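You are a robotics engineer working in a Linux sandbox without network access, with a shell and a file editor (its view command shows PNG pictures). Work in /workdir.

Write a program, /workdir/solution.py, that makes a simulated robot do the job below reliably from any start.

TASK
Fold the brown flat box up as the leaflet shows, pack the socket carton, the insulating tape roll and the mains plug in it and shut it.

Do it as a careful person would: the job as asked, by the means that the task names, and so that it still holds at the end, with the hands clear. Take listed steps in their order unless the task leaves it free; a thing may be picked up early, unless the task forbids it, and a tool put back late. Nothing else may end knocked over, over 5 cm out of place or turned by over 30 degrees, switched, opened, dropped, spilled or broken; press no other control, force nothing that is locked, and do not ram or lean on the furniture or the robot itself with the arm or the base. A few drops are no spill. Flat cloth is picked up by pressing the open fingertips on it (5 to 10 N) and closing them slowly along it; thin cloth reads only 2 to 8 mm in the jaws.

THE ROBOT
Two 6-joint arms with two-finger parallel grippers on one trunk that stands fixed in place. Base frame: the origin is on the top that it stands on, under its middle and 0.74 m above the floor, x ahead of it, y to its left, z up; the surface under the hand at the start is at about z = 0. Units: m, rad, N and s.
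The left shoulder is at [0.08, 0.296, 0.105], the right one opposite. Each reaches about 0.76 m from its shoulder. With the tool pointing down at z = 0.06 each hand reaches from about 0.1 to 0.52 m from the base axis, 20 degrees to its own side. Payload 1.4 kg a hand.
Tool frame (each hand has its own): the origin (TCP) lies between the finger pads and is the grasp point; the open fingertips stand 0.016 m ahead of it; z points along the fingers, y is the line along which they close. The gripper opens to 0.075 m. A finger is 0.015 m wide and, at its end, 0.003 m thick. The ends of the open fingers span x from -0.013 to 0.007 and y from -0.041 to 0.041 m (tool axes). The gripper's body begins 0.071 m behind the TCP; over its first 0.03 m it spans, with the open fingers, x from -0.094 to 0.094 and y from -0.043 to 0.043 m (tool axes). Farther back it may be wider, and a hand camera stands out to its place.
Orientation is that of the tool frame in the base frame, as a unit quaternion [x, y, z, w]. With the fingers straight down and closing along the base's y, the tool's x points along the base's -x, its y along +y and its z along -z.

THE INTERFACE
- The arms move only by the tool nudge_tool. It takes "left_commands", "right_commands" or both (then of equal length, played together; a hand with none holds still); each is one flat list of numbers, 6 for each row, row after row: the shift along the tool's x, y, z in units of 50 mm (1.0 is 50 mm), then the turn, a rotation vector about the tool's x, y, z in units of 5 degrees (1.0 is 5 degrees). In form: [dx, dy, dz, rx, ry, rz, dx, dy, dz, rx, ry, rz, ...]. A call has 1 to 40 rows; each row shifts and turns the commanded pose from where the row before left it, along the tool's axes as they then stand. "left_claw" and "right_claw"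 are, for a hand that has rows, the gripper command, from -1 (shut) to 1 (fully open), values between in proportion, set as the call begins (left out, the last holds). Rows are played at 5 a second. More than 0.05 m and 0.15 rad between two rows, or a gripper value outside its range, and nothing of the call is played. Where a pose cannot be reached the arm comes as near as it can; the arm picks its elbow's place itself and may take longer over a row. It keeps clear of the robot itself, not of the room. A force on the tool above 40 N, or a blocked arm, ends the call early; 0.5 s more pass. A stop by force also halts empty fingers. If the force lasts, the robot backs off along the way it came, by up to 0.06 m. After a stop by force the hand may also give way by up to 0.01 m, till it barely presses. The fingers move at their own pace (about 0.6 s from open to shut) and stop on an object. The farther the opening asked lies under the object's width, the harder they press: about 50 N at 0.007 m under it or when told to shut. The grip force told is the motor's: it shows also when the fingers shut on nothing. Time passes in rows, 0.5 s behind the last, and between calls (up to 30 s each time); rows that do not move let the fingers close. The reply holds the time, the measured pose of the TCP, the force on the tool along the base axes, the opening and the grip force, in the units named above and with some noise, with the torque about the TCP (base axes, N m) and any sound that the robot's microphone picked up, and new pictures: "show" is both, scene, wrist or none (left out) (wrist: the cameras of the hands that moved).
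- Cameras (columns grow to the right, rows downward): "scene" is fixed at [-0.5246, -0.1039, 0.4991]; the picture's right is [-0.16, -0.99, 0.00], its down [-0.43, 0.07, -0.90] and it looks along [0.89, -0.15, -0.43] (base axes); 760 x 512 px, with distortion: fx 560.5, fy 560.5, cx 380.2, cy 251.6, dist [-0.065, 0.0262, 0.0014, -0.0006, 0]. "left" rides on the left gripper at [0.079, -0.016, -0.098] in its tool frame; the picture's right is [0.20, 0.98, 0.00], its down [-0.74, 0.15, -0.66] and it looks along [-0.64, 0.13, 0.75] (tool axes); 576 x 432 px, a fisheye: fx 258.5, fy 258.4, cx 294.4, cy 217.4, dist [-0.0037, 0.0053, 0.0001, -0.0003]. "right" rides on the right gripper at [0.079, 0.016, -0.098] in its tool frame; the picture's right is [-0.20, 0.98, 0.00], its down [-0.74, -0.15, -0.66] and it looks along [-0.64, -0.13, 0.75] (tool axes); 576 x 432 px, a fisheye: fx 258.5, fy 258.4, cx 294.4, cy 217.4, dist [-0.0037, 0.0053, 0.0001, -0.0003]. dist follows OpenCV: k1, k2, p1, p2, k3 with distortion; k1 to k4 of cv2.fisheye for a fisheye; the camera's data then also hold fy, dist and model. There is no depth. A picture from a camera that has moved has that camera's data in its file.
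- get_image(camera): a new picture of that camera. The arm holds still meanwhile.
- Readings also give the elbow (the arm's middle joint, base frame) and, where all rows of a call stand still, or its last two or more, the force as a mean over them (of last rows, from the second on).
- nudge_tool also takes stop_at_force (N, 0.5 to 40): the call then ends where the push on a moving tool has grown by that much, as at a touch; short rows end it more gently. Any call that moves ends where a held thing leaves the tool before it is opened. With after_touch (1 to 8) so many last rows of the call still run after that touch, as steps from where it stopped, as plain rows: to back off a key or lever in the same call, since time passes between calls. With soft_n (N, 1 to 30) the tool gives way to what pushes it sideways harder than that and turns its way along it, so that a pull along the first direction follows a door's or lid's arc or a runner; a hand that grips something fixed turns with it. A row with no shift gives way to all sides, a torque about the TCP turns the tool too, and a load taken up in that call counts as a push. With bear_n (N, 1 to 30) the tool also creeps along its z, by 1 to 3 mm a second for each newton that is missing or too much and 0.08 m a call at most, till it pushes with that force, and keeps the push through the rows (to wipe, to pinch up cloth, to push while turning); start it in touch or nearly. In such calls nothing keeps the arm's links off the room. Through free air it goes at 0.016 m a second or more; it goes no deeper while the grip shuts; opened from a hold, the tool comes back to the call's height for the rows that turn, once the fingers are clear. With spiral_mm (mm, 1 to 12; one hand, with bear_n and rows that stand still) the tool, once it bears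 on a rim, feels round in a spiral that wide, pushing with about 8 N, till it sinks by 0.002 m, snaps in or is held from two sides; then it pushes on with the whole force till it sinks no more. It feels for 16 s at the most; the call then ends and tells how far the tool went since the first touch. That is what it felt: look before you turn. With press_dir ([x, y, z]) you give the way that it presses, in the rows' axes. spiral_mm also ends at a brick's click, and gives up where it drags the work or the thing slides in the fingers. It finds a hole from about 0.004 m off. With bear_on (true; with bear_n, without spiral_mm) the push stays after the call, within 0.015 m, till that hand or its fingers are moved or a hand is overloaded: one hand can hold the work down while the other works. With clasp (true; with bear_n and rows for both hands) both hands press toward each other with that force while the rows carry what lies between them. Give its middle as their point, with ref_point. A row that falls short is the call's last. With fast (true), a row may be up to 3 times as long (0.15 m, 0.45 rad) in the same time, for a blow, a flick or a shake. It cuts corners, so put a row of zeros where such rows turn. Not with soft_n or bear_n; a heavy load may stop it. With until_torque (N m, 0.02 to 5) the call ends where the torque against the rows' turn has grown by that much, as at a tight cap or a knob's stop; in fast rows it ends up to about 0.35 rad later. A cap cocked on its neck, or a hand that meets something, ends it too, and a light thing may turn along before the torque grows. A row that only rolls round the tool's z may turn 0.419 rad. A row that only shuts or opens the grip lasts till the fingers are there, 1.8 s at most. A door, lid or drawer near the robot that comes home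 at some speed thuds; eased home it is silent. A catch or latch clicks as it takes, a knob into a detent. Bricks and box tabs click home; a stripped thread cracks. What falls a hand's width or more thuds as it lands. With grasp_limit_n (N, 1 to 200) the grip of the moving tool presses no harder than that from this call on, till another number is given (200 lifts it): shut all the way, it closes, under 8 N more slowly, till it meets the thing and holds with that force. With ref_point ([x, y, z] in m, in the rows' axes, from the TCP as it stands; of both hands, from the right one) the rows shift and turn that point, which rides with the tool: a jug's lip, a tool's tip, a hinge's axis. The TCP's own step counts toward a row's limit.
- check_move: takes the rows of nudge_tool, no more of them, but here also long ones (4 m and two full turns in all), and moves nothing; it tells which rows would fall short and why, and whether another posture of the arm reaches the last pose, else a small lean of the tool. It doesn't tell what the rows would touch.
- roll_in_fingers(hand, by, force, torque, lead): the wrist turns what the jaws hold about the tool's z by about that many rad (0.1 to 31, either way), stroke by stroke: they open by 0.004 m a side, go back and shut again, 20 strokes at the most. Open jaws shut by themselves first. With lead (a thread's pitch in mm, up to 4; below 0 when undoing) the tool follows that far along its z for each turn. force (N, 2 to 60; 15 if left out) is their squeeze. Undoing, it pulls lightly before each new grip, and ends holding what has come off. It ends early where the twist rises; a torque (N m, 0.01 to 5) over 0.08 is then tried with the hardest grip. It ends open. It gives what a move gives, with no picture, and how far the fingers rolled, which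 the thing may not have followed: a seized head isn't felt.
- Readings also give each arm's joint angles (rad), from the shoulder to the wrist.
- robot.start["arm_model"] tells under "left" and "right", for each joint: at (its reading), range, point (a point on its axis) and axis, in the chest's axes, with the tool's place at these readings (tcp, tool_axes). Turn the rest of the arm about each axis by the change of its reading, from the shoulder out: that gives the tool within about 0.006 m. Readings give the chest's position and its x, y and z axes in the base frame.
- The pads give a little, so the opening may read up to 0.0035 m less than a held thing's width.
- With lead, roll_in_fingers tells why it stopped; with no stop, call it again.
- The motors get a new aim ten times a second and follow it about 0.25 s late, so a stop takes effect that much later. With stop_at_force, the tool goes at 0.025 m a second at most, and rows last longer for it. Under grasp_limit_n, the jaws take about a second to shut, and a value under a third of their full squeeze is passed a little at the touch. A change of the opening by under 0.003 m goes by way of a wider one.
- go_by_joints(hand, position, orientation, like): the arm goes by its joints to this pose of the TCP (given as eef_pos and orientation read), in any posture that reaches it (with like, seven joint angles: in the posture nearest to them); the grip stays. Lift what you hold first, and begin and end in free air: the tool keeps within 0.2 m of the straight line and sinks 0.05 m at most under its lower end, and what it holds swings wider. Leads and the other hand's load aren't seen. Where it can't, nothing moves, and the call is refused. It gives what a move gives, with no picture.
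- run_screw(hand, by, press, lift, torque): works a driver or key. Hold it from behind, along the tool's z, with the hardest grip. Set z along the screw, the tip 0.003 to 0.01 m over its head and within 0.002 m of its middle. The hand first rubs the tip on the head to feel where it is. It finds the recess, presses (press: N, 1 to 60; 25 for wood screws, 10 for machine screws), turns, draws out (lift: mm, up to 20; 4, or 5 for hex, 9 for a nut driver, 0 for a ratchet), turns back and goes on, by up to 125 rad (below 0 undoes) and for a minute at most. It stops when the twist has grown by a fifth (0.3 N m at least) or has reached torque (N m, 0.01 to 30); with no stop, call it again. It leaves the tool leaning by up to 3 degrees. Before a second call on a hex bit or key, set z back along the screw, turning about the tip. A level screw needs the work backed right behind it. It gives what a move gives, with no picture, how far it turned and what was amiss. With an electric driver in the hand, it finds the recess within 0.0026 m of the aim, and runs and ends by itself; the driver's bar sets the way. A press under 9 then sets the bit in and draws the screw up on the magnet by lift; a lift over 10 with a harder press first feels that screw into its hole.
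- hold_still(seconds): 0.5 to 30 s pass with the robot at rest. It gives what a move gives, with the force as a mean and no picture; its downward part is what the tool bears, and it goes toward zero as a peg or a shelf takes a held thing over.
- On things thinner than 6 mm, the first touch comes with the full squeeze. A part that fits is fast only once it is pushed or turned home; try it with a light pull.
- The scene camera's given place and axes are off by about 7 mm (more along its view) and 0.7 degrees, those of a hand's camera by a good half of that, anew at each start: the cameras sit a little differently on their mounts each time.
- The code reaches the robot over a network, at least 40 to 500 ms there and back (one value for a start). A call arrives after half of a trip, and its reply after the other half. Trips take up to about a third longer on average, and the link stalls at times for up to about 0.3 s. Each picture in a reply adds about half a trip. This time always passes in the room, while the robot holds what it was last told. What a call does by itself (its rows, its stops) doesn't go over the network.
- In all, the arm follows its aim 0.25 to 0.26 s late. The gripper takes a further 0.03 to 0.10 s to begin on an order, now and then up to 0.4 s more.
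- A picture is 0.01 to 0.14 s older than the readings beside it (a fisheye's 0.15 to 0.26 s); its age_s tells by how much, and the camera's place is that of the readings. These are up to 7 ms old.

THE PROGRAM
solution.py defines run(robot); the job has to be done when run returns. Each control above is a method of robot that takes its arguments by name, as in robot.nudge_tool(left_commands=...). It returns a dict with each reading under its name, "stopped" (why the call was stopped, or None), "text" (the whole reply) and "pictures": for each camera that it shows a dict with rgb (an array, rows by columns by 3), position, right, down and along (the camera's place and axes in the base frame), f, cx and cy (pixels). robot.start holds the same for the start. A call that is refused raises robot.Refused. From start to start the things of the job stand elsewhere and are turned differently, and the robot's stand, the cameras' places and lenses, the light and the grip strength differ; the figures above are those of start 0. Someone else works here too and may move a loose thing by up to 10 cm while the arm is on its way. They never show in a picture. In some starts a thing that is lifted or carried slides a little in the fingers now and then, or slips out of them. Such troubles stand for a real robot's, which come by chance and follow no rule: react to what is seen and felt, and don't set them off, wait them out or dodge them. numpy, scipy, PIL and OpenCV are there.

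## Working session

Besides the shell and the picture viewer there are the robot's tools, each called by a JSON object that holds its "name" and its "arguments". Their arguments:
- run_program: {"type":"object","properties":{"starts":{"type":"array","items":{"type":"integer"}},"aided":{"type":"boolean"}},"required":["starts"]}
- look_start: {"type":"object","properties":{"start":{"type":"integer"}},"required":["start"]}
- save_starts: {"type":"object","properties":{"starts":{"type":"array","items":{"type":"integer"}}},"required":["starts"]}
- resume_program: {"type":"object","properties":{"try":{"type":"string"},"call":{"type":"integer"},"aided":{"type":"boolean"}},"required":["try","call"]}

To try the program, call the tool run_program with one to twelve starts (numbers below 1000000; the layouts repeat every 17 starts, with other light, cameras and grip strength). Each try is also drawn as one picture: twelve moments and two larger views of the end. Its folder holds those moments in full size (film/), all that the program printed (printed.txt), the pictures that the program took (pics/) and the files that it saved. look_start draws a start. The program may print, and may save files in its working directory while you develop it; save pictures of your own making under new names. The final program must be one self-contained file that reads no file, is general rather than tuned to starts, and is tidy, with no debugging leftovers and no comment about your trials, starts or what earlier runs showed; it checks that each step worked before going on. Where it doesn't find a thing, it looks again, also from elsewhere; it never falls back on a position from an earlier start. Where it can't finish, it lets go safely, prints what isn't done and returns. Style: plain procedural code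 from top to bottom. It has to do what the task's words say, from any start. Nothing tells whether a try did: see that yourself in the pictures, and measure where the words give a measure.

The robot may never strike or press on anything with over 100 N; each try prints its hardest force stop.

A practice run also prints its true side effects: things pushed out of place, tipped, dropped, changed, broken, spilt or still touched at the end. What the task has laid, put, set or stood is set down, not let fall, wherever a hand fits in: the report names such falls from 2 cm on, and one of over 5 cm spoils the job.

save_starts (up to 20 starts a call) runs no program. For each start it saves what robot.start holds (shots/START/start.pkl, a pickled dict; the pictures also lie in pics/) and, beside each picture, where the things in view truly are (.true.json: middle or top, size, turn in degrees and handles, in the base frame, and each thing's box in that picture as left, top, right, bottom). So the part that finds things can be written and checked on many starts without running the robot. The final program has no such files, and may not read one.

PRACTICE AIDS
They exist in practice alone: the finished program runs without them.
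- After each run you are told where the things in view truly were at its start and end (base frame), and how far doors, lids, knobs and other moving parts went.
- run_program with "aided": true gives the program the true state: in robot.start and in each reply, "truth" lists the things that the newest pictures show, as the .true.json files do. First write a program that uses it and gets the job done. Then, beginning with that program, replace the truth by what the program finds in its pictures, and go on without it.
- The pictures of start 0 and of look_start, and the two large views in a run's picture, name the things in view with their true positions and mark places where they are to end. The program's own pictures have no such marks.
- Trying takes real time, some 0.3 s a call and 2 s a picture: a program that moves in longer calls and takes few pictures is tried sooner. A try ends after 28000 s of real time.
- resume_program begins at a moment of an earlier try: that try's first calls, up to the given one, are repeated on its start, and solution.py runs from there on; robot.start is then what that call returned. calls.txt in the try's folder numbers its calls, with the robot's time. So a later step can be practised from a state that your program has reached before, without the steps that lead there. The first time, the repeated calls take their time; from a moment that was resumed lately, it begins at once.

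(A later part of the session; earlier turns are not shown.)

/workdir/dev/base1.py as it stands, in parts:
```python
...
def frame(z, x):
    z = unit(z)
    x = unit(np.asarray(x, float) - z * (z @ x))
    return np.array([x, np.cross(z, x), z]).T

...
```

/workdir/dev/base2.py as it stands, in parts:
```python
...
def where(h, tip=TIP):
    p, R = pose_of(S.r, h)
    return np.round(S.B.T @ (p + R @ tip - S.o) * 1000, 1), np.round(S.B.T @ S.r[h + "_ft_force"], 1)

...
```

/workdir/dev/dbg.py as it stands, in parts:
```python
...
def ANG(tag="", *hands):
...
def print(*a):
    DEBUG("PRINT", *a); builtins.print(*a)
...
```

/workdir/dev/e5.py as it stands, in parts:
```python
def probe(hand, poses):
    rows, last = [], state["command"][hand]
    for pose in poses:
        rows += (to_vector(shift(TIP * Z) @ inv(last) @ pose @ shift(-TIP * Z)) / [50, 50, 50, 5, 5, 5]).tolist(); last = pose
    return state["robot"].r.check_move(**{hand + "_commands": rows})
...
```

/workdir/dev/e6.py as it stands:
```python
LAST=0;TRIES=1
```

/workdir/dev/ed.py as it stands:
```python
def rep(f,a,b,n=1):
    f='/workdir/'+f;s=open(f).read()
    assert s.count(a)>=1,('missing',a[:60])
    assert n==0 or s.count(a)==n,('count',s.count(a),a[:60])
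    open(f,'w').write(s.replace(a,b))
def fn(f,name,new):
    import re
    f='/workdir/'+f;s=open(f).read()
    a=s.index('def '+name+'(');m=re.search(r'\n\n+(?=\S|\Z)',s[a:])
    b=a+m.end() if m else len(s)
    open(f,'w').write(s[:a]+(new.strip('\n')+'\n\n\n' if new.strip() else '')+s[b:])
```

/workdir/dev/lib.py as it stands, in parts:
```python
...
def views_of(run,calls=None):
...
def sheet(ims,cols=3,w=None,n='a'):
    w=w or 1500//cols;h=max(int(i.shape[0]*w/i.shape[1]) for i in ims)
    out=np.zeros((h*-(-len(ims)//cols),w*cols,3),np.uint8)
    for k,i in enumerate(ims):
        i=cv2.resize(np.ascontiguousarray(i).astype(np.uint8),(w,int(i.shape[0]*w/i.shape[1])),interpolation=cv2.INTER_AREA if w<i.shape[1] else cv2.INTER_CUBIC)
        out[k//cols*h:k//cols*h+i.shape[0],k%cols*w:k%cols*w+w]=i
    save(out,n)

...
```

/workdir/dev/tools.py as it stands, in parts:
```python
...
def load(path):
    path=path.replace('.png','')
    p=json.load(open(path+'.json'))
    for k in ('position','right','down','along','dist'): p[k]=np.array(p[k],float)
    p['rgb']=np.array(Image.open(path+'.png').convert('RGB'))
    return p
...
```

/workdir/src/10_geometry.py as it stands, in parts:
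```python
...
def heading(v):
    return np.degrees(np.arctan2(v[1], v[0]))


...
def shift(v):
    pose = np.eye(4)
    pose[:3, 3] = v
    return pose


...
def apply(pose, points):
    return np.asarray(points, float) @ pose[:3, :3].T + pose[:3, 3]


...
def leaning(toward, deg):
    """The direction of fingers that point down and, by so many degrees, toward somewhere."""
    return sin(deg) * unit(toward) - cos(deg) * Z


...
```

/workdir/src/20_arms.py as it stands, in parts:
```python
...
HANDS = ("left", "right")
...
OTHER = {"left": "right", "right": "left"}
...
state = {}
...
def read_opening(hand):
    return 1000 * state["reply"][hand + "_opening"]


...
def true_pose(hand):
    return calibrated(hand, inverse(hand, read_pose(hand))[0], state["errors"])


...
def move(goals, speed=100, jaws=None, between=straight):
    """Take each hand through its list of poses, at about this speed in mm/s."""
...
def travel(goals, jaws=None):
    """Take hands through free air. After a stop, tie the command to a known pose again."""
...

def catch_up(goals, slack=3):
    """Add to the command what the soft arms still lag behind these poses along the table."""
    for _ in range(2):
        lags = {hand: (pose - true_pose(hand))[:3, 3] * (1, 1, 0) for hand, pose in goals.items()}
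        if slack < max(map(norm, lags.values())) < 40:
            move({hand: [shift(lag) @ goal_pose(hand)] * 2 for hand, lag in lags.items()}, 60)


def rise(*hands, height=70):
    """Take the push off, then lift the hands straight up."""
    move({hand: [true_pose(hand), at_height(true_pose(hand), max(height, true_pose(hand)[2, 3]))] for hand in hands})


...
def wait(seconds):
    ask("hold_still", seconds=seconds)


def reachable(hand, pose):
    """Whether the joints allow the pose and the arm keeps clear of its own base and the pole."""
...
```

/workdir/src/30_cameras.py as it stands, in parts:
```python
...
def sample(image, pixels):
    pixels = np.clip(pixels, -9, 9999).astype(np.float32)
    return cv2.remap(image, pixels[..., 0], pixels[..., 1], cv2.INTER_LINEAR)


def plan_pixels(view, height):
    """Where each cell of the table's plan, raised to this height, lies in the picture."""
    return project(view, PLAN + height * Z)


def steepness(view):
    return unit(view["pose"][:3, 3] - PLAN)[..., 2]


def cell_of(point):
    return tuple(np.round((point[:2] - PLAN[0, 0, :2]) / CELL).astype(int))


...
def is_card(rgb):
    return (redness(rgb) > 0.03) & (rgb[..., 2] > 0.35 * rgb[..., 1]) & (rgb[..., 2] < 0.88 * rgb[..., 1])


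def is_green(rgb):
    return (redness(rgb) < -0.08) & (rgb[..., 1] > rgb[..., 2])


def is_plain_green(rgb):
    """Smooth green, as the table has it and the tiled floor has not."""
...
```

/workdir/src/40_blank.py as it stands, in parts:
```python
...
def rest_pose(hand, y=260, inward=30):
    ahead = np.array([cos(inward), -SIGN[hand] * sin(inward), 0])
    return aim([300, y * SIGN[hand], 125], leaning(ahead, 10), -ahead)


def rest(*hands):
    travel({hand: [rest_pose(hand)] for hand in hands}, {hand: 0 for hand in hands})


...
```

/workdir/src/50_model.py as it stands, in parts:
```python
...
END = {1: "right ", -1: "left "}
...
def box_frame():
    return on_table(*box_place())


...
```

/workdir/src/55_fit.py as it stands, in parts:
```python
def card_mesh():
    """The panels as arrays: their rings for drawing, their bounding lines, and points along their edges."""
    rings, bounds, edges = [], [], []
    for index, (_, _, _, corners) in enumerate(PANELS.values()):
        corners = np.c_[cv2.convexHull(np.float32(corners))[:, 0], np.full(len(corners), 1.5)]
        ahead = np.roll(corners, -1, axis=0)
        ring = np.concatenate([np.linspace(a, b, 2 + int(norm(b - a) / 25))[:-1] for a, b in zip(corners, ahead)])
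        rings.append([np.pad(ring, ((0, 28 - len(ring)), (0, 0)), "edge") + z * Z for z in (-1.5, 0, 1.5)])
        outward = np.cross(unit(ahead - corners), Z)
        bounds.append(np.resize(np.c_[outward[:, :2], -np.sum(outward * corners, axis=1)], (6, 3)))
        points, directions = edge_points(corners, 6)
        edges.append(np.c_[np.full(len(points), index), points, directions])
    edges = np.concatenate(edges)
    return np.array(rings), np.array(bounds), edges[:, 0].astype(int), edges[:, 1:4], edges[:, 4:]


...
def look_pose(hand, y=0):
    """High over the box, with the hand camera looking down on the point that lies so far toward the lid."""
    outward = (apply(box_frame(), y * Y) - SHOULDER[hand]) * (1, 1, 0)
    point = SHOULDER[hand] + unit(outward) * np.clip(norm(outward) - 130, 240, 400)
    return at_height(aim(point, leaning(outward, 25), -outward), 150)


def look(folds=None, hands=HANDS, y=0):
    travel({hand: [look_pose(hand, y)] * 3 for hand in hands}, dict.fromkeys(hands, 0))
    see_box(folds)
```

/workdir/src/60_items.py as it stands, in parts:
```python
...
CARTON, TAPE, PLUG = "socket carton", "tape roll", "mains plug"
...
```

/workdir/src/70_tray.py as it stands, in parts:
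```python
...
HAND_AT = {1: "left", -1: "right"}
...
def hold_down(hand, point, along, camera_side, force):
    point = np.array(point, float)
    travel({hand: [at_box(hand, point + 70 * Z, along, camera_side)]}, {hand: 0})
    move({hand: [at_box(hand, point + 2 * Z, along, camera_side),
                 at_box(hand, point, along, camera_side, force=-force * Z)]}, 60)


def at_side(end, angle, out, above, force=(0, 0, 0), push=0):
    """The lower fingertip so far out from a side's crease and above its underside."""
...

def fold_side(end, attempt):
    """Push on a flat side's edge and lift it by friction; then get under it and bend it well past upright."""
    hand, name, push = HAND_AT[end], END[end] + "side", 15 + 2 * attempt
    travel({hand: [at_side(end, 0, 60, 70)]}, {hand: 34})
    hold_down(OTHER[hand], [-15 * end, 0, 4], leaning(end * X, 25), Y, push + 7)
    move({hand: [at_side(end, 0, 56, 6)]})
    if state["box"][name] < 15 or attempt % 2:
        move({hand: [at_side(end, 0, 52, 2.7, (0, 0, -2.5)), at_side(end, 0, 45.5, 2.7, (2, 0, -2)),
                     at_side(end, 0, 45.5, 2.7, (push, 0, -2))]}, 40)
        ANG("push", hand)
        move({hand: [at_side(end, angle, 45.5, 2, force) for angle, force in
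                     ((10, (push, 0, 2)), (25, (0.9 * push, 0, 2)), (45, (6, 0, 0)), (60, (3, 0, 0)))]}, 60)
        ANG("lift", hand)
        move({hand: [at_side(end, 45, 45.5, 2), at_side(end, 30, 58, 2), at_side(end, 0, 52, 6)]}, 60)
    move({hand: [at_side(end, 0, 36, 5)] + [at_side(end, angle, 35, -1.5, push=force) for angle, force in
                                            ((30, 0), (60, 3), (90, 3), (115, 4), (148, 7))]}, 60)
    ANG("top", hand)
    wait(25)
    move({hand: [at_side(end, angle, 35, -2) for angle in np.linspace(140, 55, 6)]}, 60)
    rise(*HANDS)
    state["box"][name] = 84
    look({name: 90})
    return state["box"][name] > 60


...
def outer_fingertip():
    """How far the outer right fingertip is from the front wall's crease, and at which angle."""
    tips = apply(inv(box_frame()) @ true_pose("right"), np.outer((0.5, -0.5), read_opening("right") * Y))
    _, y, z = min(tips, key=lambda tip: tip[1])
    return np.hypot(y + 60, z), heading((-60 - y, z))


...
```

View /workdir/v/a.png

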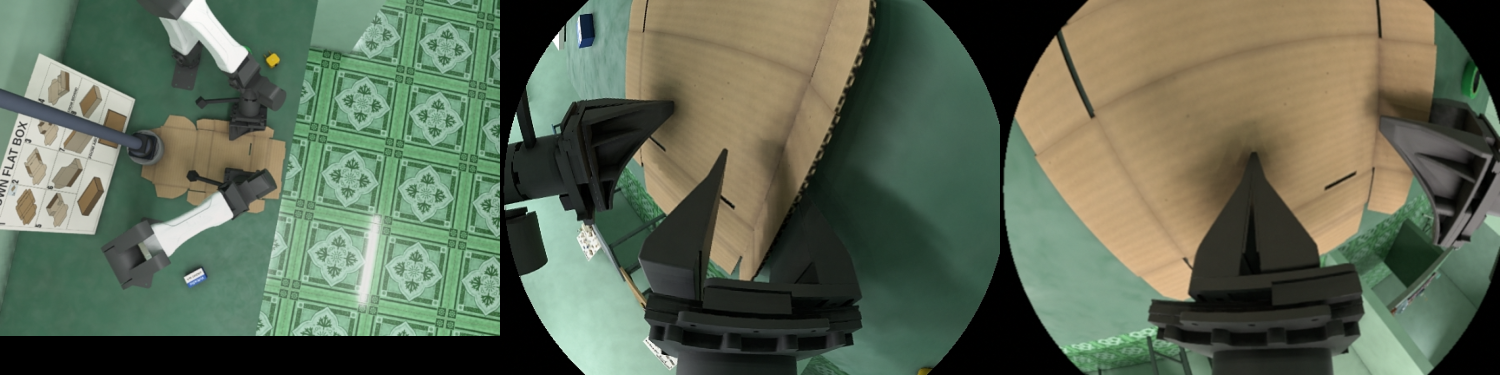

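```bash
cd /workdir/dev && cat ed.py && python3 - <<'E'
exec(open('ed.py').read())
rep('src/50_model.py','''def card_mesh():''','''def fingertip(hand, finger):
    """Where the tip of the finger on the named side has got to, in the box frame."""
    tips = apply(inv(box_frame()) @ true_pose(hand), np.outer((0.5, -0.5), read_opening(hand) * Y))
    return tips[np.argmax(tips @ finger)]


def card_mesh():''') if 'def card_mesh' in open('/workdir/src/50_model.py').read() else open('/workdir/src/50_model.py','a').write('''def fingertip(hand, finger):
    """Where the tip of the finger on the named side has got to, in the box frame."""
    tips = apply(inv(box_frame()) @ true_pose(hand), np.outer((0.5, -0.5), read_opening(hand) * Y))
    return tips[np.argmax(tips @ finger)]


''')
rep('src/70_tray.py','''    tips = apply(inv(box_frame()) @ true_pose("right"), np.outer((0.5, -0.5), read_opening("right") * Y))
    _, y, z = min(tips, key=lambda tip: tip[1])
''','''    _, y, z = fingertip("right", -Y)
''')
fn('src/70_tray.py','fold_side','''def bend_side(end):
    """From under a side, swing it well past upright; tell whether the fingertip stayed near its edge."""
    hand, extra = HAND_AT[end], 0
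    move({hand: [at_side(end, 0, 37, 5)]}, 60)
    for angle, force in ((30, 1), (55, 3), (80, 4), (110, 4), (148, 7)):
        move({hand: [at_side(end, angle, 35 + extra, -1.5, push=force)]}, 60)
        x, _, z = fingertip(hand, -Z)
        out = np.hypot(end * x - 91.5, z)
        ANG("bend %d out %.1f at %.0f" % (angle, out, heading((end * x - 91.5, z))), hand)
        extra = np.clip(extra + 0.7 * (34 - out), -3, 6)
        if out < 18:
            return False
    return True


def fold_side(end, attempt):
    """Push on a flat side's edge and lift it by friction; then get under it, bend it over and let the crease set."""
    hand, name, push = HAND_AT[end], END[end] + "side", 15 + 2 * attempt
    travel({hand: [at_side(end, 0, 60, 70)]}, {hand: 34})
    hold_down(OTHER[hand], [-15 * end, 0, 4], leaning(end * X, 25), Y, push + 7)
    move({hand: [at_side(end, 0, 56, 6)]})
    if state["box"][name] < 15 or attempt % 2:
        move({hand: [at_side(end, 0, 52, 2.7, (0, 0, -2.5)), at_side(end, 0, 45.5, 2.7, (2, 0, -2)),
                     at_side(end, 0, 45.5, 2.7, (push, 0, -2))]}, 40)
        ANG("push", hand)
        move({hand: [at_side(end, angle, 45.5, 2, force) for angle, force in
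                     ((10, (push, 0, 2)), (25, (0.9 * push, 0, 2)), (45, (6, 0, 0)), (60, (3, 0, 0)))]}, 60)
        ANG("lift", hand)
        move({hand: [at_side(end, 45, 45.5, 2), at_side(end, 30, 58, 2), at_side(end, 0, 52, 6)]}, 60)
    if bend_side(end):
        wait(25)
        move({hand: [at_side(end, angle, 35, -2) for angle in np.linspace(140, 55, 6)]}, 60)
    move({hand: [at_side(end, 35, 65, 0)]}, 60)
    rise(*HANDS)
    state["box"][name] = 84
    look({name: 90})
    return state["box"][name] > 60
''')
rep('src/55_fit.py','''    travel({hand: [look_pose(hand, y)] * 3 for hand in hands}, dict.fromkeys(hands, 0))
''','''    withdraw({hand: look_pose(hand, y) for hand in hands})
''')
rep('src/40_blank.py','''    travel({hand: [rest_pose(hand)] for hand in hands}, {hand: 0 for hand in hands})
''','''    withdraw({hand: rest_pose(hand) for hand in hands})
''')
rep('src/20_arms.py','''def catch_up(''','''def withdraw(poses):
    """Take hands to poses in free air, and only there shut their fingers."""
    travel({hand: [pose] * 3 for hand, pose in poses.items()})
    if max(map(read_opening, poses)) > 1:
        move({hand: [pose] * 2 for hand, pose in poses.items()}, jaws=dict.fromkeys(poses, 0))


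def catch_up(''')
E
cd .. && echo "LAST=2;TRIES=1" > dev/e6.py && sed -i 's/^def run(robot):\n    try/&/' dev/dbg.py && cat >> dev/e6.py <<'E'
_b2 = begin
def begin(robot):
    _b2(robot); state["step"] = 1
E
./mk dev/e6.py runs/086_start21/m172.pkl runs/086_start23/m144.pkl
```

```text
def rep(f,a,b,n=1):
    f='/workdir/'+f;s=open(f).read()
    assert s.count(a)>=1,('missing',a[:60])
    assert n==0 or s.count(a)==n,('count',s.count(a),a[:60])
    open(f,'w').write(s.replace(a,b))
def fn(f,name,new):
    import re
    f='/workdir/'+f;s=open(f).read()
    a=s.index('def '+name+'(');m=re.search(r'\n\n+(?=\S|\Z)',s[a:])
    b=a+m.end() if m else len(s)
    open(f,'w').write(s[:a]+(new.strip('\n')+'\n\n\n' if new.strip() else '')+s[b:])
```

{"name": "resume_program", "arguments": {"try": "086_start21", "call": 172, "aided": true}}

```text
start 21: the program ran to its end; ended at 459 s after 45 calls; force stops 0; side effects: none; picture: runs/089_start21/film.png
truly, at the start (base frame, m): brown flat box middle [0.195, -0.051, 0.002], turned 129.0 degrees; socket carton middle [0.341, -0.213, 0.013], turned 111.0 degrees; brown flat box inside top [0.194, -0.052, 0.003], turned 129.0 degrees; insulating tape roll middle [0.355, 0.204, 0.009], turned 146.0 degrees; mains plug middle [0.14, 0.195, 0.01], turned -164.0 degrees; brown flat box left side middle [0.266, -0.14, 0.002], turned to 0.0 degrees (shut 90.0, open 0.0); brown flat box left front ear middle [0.334, -0.086, 0.002], turned to -0.0 degrees (shut 90.0, open 0.0); brown flat box left back ear middle [0.201, -0.192, 0.002], turned to 0.0 degrees (shut 90.0, open 0.0); brown flat box left lid wing middle [0.13, -0.235, 0.002], turned to 0.0 degrees (shut 90.0, open 0.0); brown flat box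 inner wall middle [0.301, 0.034, 0.002], turned to 0.0 degrees (shut 90.0, open 0.0); brown flat box right front ear middle [0.191, 0.092, 0.002], turned to -0.0 degrees (shut 90.0, open 0.0); brown flat box wall top middle [0.281, 0.018, 0.002], turned to -0.0 degrees (shut 90.0, open 0.0); brown flat box front wall middle [0.261, 0.002, 0.002], turned to -0.0 degrees (shut 90.0, open 0.0); brown flat box back wall middle [0.129, -0.103, 0.002], turned to -0.0 degrees (shut 90.0, open 0.0); brown flat box lid middle [0.067, -0.153, 0.002], turned to -0.0 degrees (shut 90.0, open 0.0); brown flat box right side middle [0.124, 0.038, 0.002], turned to 0.0 degrees (shut 90.0, open 0.0)
truly, at the end (base frame, m): brown flat box middle [0.249, 0.005, 0.002], turned 93.0 degrees; socket carton middle [0.218, -0.336, 0.013], turned 38.0 degrees; brown flat box inside top [0.247, 0.005, 0.003], turned 93.0 degrees; insulating tape roll middle [0.225, 0.334, 0.009], turned 124.0 degrees; mains plug middle [0.31, 0.337, 0.01], turned 140.0 degrees; brown flat box right front ear middle [0.331, 0.104, 0.024], turned to -0.8 degrees (shut 90.0, open 0.0); brown flat box right side middle [0.244, 0.1, 0.024], turned to 83.0 degrees (shut 90.0, open 0.0); brown flat box left side middle [0.254, -0.089, 0.024], turned to 83.1 degrees (shut 90.0, open 0.0); brown flat box left front ear middle [0.341, -0.085, 0.024], turned to -0.8 degrees (shut 90.0, open 0.0); brown flat box left back ear middle [0.17, -0.093, 0.024], turned to -0.9 degrees (shut 90.0, open 0.0); brown flat box right back ear middle [0.161, 0.096, 0.024], turned to -0.8 degrees (shut 90.0, open 0.0); brown flat box front wall middle [0.333, 0.01, 0.002], turned to 0.0 degrees (shut 90.0, open 0.0); brown flat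 box wall top middle [0.359, 0.011, 0.002], turned to 0.1 degrees (shut 90.0, open 0.0); brown flat box left lid wing middle [0.089, -0.106, 0.002], turned to 0.0 degrees (shut 90.0, open 0.0); brown flat box inner wall middle [0.385, 0.012, 0.002], turned to 0.0 degrees (shut 90.0, open 0.0); brown flat box right lid wing middle [0.078, 0.1, 0.002], turned to 0.0 degrees (shut 90.0, open 0.0)
truly, parts that move: brown flat box left side turns from 90 (shut) to 0 (open) degrees: 0 at the start, 0 to 139.4 on the way, 83.1 at the end; brown flat box left front ear turns from 90 (shut) to 0 (open) degrees: -0 at the start, -10.4 to 0.1 on the way, -0.8 at the end; brown flat box left back ear turns from 90 (shut) to 0 (open) degrees: 0 at the start, -10.4 to 0.1 on the way, -0.9 at the end; brown flat box left lid wing turns from 90 (shut) to 0 (open) degrees: 0 at the start, 0 to 0 on the way, 0 at the end; brown flat box inner wall turns from 90 (shut) to 0 (open) degrees: 0 at the start, 0 to 0 on the way, 0 at the end; brown flat box right front ear turns from 90 (shut) to 0 (open) degrees: -0 at the start, -10.5 to 0.1 on the way, -0.8 at the end; brown flat box wall top turns from 90 (shut) to 0 (open) degrees: -0 at the start, -0 to 0.1 on the way, 0.1 at the end; brown flat box front wall turns from 90 (shut) to 0 (open) degrees: -0 at the start, -0 to 0.2 on the way, 0 at the end
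The box is folded, packed and shut.
```

```bash
cd /workdir && cut -c1-150 runs/089*/log.txt
```

```text
MARK fold_side(1, 0) 172 t 322.3
177 push l[129 1 19.0] F[8 0 2] o34.3 |   
178 lift l[110 0 56.3] F[5 -2 -4] o34.2 | Rs=56  
181 bend 30 out 35.4 at 29 l[116 0 32.6] F[-3 5 0] o33.8 | Rs=29  
182 bend 55 out 34.5 at 54 l[105 0 43.9] F[4 -4 -4] o34.3 | Rs=54  
183 bend 80 out 32.1 at 73 l[93 1 45.8] F[4 1 -6] o34.4 | Rs=72  
184 bend 110 out 32.5 at 102 l[74 2 45.3] F[4 0 -2] o34.1 | Rs=104  
185 bend 148 out 32.0 at 135 l[56 2 34.4] F[8 1 7] o34.3 | Rs=138 Rf=-6 Rb=-6  
194 fit [249.2   6.8  93.8] err [1.5 0.  0.2] Rs=84(83)
MARK fold_side(-1, 0) 194 t 385.7
199 push r[-129 3 18.8] F[-12 0 1] o34.0 | Rs=83 Rf=-1 Rb=-1  
200 lift r[-113 2 51.8] F[-7 1 1] o34.0 | Ls=47  
203 bend 30 out 34.8 at 26 r[-117 1 30.9] F[-3 -2 -2] o34.2 | Ls=27  
204 bend 55 out 33.8 at 49 r[-107 1 41.3] F[-6 -3 -3] o34.2 | Ls=49  
205 bend 80 out 33.0 at 70 r[-95 1 46.2] F[-4 -2 -4] o34.1 | Ls=71  
206 bend 110 out 32.9 at 103 r[-74 1 45.7] F[-3 7 -1] o34.1 | Ls=104  
207 bend 148 out 32.7 at 137 r[-55 1 34.2] F[-7 3 6] o34.1 | Ls=138 Lf=-6 Lb=-6  
216 fit [249.2   6.8  93.7] err [1.5 0.  0.1] Ls=86(83)
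PRINT The box is folded, packed and shut.
MARK end 217 t 458.7
```

```bash
cd /workdir && cat dev/t26.py dev/t27.py; ls runs | tail -30 | tr '\n' ' '
```

```text
exec(open('/workdir/dev/lib.py').read())
ims=[]
for run in sys.argv[1:]:
    ms=sorted(int(os.path.basename(f)[1:-4]) for f in glob.glob(rundir(run)+'/m*.pkl'))
    load_state(run,'m%d'%ms[1])
    im=np.dstack([state['table']*160]*3).astype(np.uint8)
    for s in PARKING+[(60,300),(60,-300),(0,0)]: cv2.circle(im,tuple(int(c) for c in cell_of(np.array(s))[::-1]),4,(255,0,0) if len(s)>2 else (0,100,255),-1)
    ims.append(im[::-1,::-1])
ims.append(np.array(Image.open(sorted(glob.glob(rundir(sys.argv[1])+'/film/*.png'))[1]).convert('RGB')))
sheet(ims,len(ims),1400//len(ims))
exec(open('/workdir/dev/lib.py').read())
ims=[]
for run in sys.argv[1:]:
    vs=[v for v in views_of(run,range(1,48))]
    cols=[];W=[]
    for v in vs:
        px=plan_pixels(v,0); c=sample(v['rgb'],px); ok=(c.sum(-1)>0)&(is_green(c)|is_card(c))
        cols.append(np.where(ok[...,None],c,np.nan))
    import warnings; warnings.simplefilter('ignore')
    im=np.nan_to_num(np.nanmedian(cols,0)).astype(np.uint8)
    im=cv2.resize(im,None,fx=2,fy=2)
    for s in PARKING+[(60,300),(60,-300),(0,0)]: cv2.circle(im,tuple(int(2*c) for c in cell_of(np.array(s))[::-1]),5,(255,0,0) if len(s)>2 else (0,100,255),-1)
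    ims.append(im[::-1,::-1])
print(CELL,PLAN.shape,PLAN[0,0],PLAN[-1,-1])
sheet(ims,min(4,len(ims)),1600//min(4,len(ims)))
076_start8 077_start10 078_start8 079_start10 080_start8 081_start10 082_start10 082_start11 082_start12 082_start13 082_start8 082_start9 083_start0 083_start1 083_start12 083_start14 083_start15 083_start16 083_start2 083_start3 084_start12 085_start21 085_start22 085_start23 085_start24 086_start21 086_start23 087_start21 088_start21 089_start21 
```

```bash
cd /workdir && for l in 5 7; do ls -d runs/*_start$l runs/*_start$((l+17)) 2>/dev/null | while read d; do [ -f $d/views.pkl ] && echo $d; done; done; cat > dev/t28.py <<'E'
exec(open('/workdir/dev/lib.py').read())
def bare_table(views):
    between_arms = (np.abs(PLAN[..., 0] - 200) < 150) & (np.abs(PLAN[..., 1]) < 300)
    votes = np.zeros(PLAN.shape[:2])
    for view in views:
        pixels = plan_pixels(view, 0)
        plain, rgb = sample(is_plain_green(view["rgb"]), pixels) > 0, sample(view["rgb"], pixels)
        if np.any(plain & between_arms):
            table = plain & (rgb[..., 1] < K * np.median(rgb[plain & between_arms][:, 1]))
            votes += np.where(table, 1, -1.0 * is_green(rgb)) * np.maximum(steepness(view) - 0.2, 0)**2
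    return votes > 0
K=1.2
ims=[]
import warnings; warnings.simplefilter('ignore')
for run in sys.argv[1:]:
    vs=views_of(run,range(1,56))
    cols=[]
    for v in vs:
        c=sample(v['rgb'],plan_pixels(v,0)); cols.append(np.where(((c.sum(-1)>0)&(is_green(c)|is_card(c)))[...,None],c,np.nan))
    im=np.nan_to_num(np.nanmedian(cols,0)).astype(np.uint8)
    m=bare_table(vs); im[m,2]=200
    for s in PARKING+[(60,300),(60,-300),(0,0)]: cv2.circle(im,tuple(int(c) for c in cell_of(np.array(s))[::-1]),2,(255,0,0) if len(s)>2 else (255,255,0),-1)
    ims.append(im[40:190,30:290][::-1,::-1])
sheet(ims,4,360)
E
python3 dev/t28.py 083_start0 083_start1 083_start2 083_start3 086_start21 086_start23 082_start8 082_start9 082_start10 082_start11 082_start12 082_start13 083_start14 083_start15 083_start16
```

```text
runs/062_start5
runs/062_start7
runs/063_start7
runs/064_start7
runs/065_start7
runs/066_start7
runs/067_start7
runs/068_start7
runs/069_start7
runs/070_start7
runs/071_start7
runs/072_start7
```

View /workdir/v/a.png

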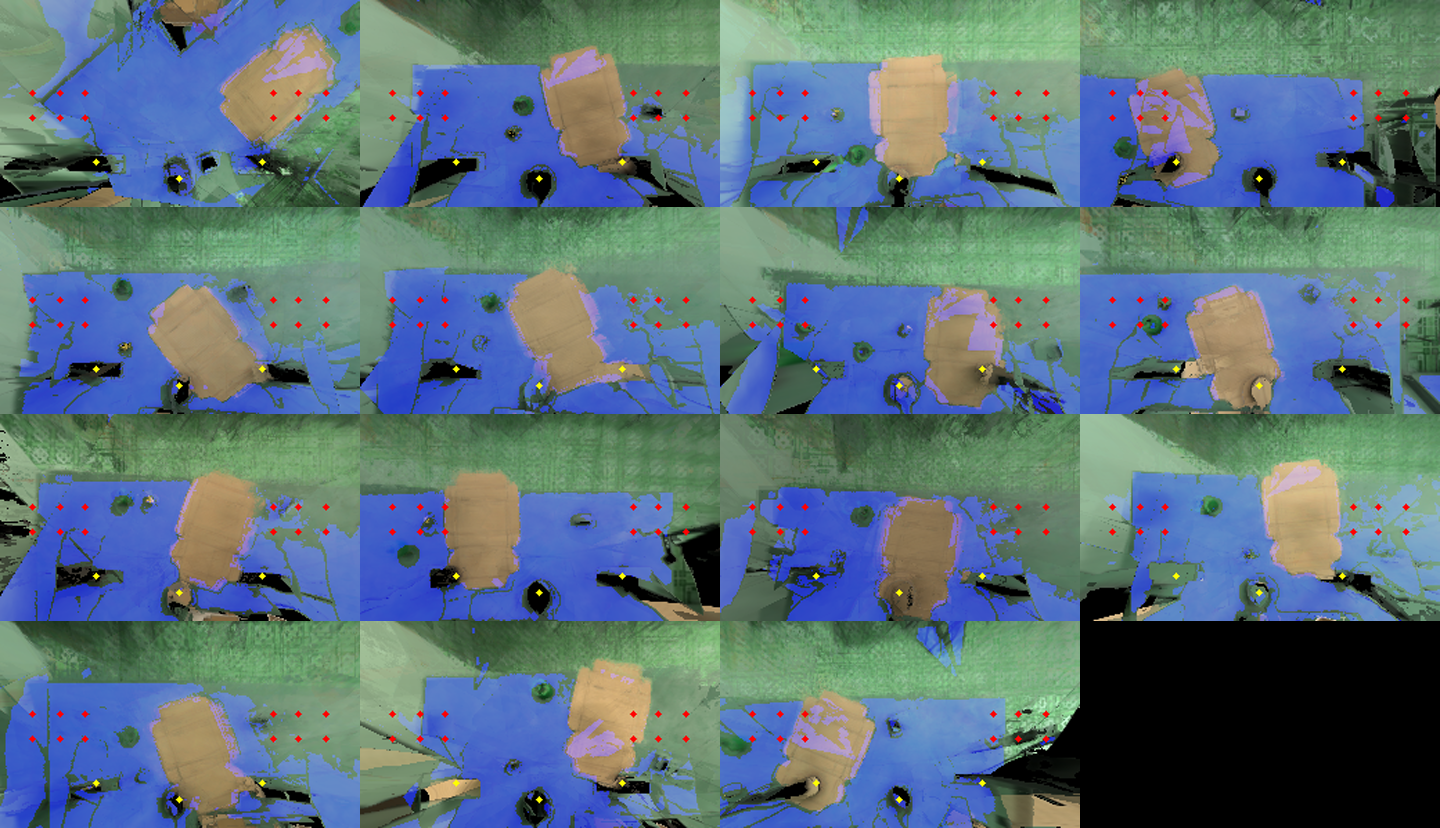

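```bash
cd /workdir && python3 - <<'E'
import re
s=open('dev/t28.py').read()
a=s.index('def bare_table'); b=s.index('K=1.2')
s=s[:a]+'''def bare_table(views):
    """The cells of the plan that the pictures show as table: smooth green that is, in places, as dark as between the arms."""
    between_arms = (np.abs(PLAN[..., 0] - 200) < 150) & (np.abs(PLAN[..., 1]) < 300)
    votes = np.zeros(PLAN.shape[:2])
    for view in views:
        pixels, plain, light = plan_pixels(view, 0), is_plain_green(view["rgb"]), view["rgb"][..., 1]
        known = sample(light, pixels)[between_arms & (sample(plain, pixels) > 0)]
        if known.size:
            _, patches = cv2.connectedComponents(plain, connectivity=4)
            dark = plain * (light < 1.15 * np.median(known))
            table = (np.bincount(patches.ravel(), dark.ravel()) > 0.3 * np.bincount(patches.ravel()))[patches]
            vote = np.where(table, 1, -0.4 * is_green(view["rgb"]))
            votes += sample(vote, pixels) * np.maximum(steepness(view) - 0.2, 0)**2
    return cv2.blur(np.sign(votes), (5, 5)) > 0
'''+s[b:]
s=s.replace('sheet(ims,4,360)','sheet(ims,5,280)')
open('dev/t28.py','w').write(s)
E
python3 dev/t28.py 083_start0 083_start1 083_start2 083_start3 086_start21 086_start23 082_start8 082_start9 082_start10 082_start11 082_start12 082_start13 083_start14 083_start15 083_start16
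```

```text
(no output)
```

View /workdir/v/a.png

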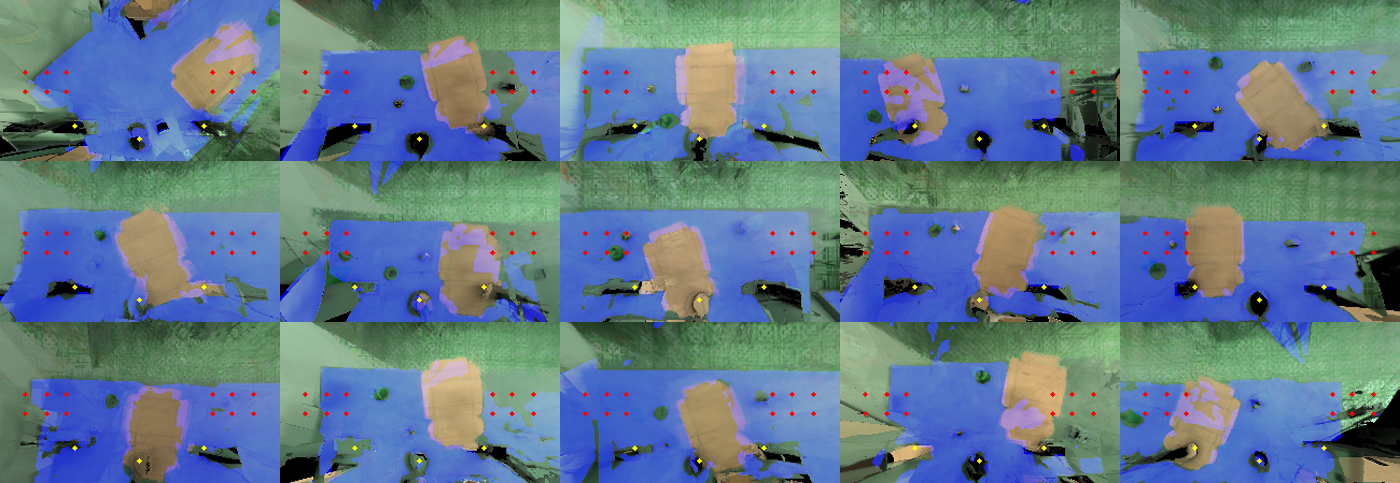

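```bash
cd /workdir/dev && python3 - <<'E'
exec(open('ed.py').read())
fn('src/60_items.py','bare_table','''def bare_table(views):
    """The cells of the plan that are table: smooth green patches, as dark as between the arms or round a thing."""
    between_arms = (np.abs(PLAN[..., 0] - 200) < 150) & (np.abs(PLAN[..., 1]) < 300)
    round_things = np.any([norm(PLAN[..., :2] - place[:2], axis=2) < 50 for place in state["items"].values()], axis=0)
    votes = np.zeros(PLAN.shape[:2])
    for view in views:
        pixels, plain, light = plan_pixels(view, 0), is_plain_green(view["rgb"]), view["rgb"][..., 1]
        count, patches = cv2.connectedComponents(plain, connectivity=4)
        under = sample(np.float32(patches), np.round(pixels)).astype(int)
        if np.any(under[between_arms]):
            dark = light < 1.15 * np.median(sample(light, pixels)[between_arms & (under > 0)])
            is_table = np.bincount(patches.ravel(), dark.ravel()) > 0.4 * np.bincount(patches.ravel())
            is_table |= np.bincount(under[round_things], minlength=count) > 50
            vote = np.where(is_table[patches] & (plain > 0), 1, -0.4 * is_green(view["rgb"]))
            votes += sample(vote, pixels) * np.maximum(steepness(view) - 0.2, 0)**2
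    return cv2.blur(np.sign(votes), (5, 5)) > 0
''')
s=open('t28.py').read()
a=s.index('def bare_table'); b=s.index('K=1.2')
s=s[:a]+s[b:]
s=s.replace("    m=bare_table(vs)","""    tr=vs[-1]['truth']; state['items']={n:1000*np.array(tr[n]['centre']) for n in (CARTON,PLUG,'insulating tape roll') if n in tr}
    m=bare_table(vs)""")
open('t28.py','w').write(s)
E
cd ..; python3 dev/t28.py 083_start0 083_start1 083_start2 083_start3 062_start5 082_start8 082_start11 082_start12 083_start15 083_start16
cat > dev/t29.py <<'E'
exec(open('/workdir/dev/lib.py').read())
out=pickle.load(open('/workdir/runs/084_start12/probe.pkl','rb'))
ok=np.array(['fall short' not in t for _,_,t in out])
old=np.array([all(reachable(h,shift(z*Z)@p) for z in (0,70)) for h,p,_ in out])
def cm(n,x): print(n,'both',(x&ok).sum(),'false ok',(x&~ok).sum(),'missed',(~x&ok).sum(),'of',len(ok))
cm('old',old)
P=np.array([(0,0,0),(84,0,-120),(-90,0,-80),(-44,0,-182),(0,0,-140)])
D=np.array([norm(apply(p,P)[:,:2]-SHOULDER[h][:2],axis=1) for h,p,_ in out])
for m in ([92,55,122,110,100],[94,62,124,112,102],[100,62,130,125,110],[105,62,130,140,120]): cm(m,(D>m).all(1))
for lo in range(85,160,10):
    k=(D[:,0]>=lo)&(D[:,0]<lo+10); print(lo,k.sum(),(k&ok).sum(),[ (D[i].round().astype(int).tolist()) for i in np.where(k&ok)[0][:3]])
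import collections; print(collections.Counter(__import__('re').sub(r'[\d.]+','',t)[:150] for _,_,t in out).most_common(4))
E
python3 dev/t29.py
```

```text
old both 199 false ok 38 missed 33 of 420
[92, 55, 122, 110, 100] both 228 false ok 53 missed 4 of 420
[94, 62, 124, 112, 102] both 224 false ok 47 missed 8 of 420
[100, 62, 130, 125, 110] both 210 false ok 41 missed 22 of 420
[105, 62, 130, 140, 120] both 186 false ok 33 missed 46 of 420
85 20 2 [[92, 68, 199, 198, 143], [94, 91, 163, 144, 107]]
95 48 12 [[101, 54, 184, 141, 101], [101, 61, 197, 174, 126], [100, 78, 206, 206, 151]]
105 20 9 [[107, 72, 204, 185, 136], [113, 149, 131, 115, 111], [114, 88, 226, 226, 170]]
115 23 11 [[120, 94, 220, 214, 163], [124, 87, 229, 217, 164], [119, 107, 216, 222, 170]]
125 34 15 [[127, 136, 162, 124, 118], [128, 162, 147, 130, 128], [131, 124, 195, 182, 147]]
135 29 19 [[138, 113, 205, 170, 140], [143, 165, 168, 142, 141], [141, 162, 169, 144, 140]]
145 43 31 [[150, 157, 190, 167, 151], [148, 161, 166, 161, 145], [149, 141, 221, 221, 180]]
155 27 19 [[160, 165, 170, 174, 155], [157, 92, 229, 176, 144], [165, 92, 198, 125, 114]]
[('every row is in reach', 232), ("left hand would fall short: row  (row : the arm would meet the robot's body; short by  m and  rad; no clear posture reaches the last pose from here; i", 84), ("left hand would fall short: row ,  (row : the arm would meet the robot's body; short by  m and  rad; no clear posture reaches the last pose from here;", 28), ("left hand would fall short: row  (row : the arm would meet the robot's body; short by  m and  rad; no clear posture reaches the last pose from here)", 19)]
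```

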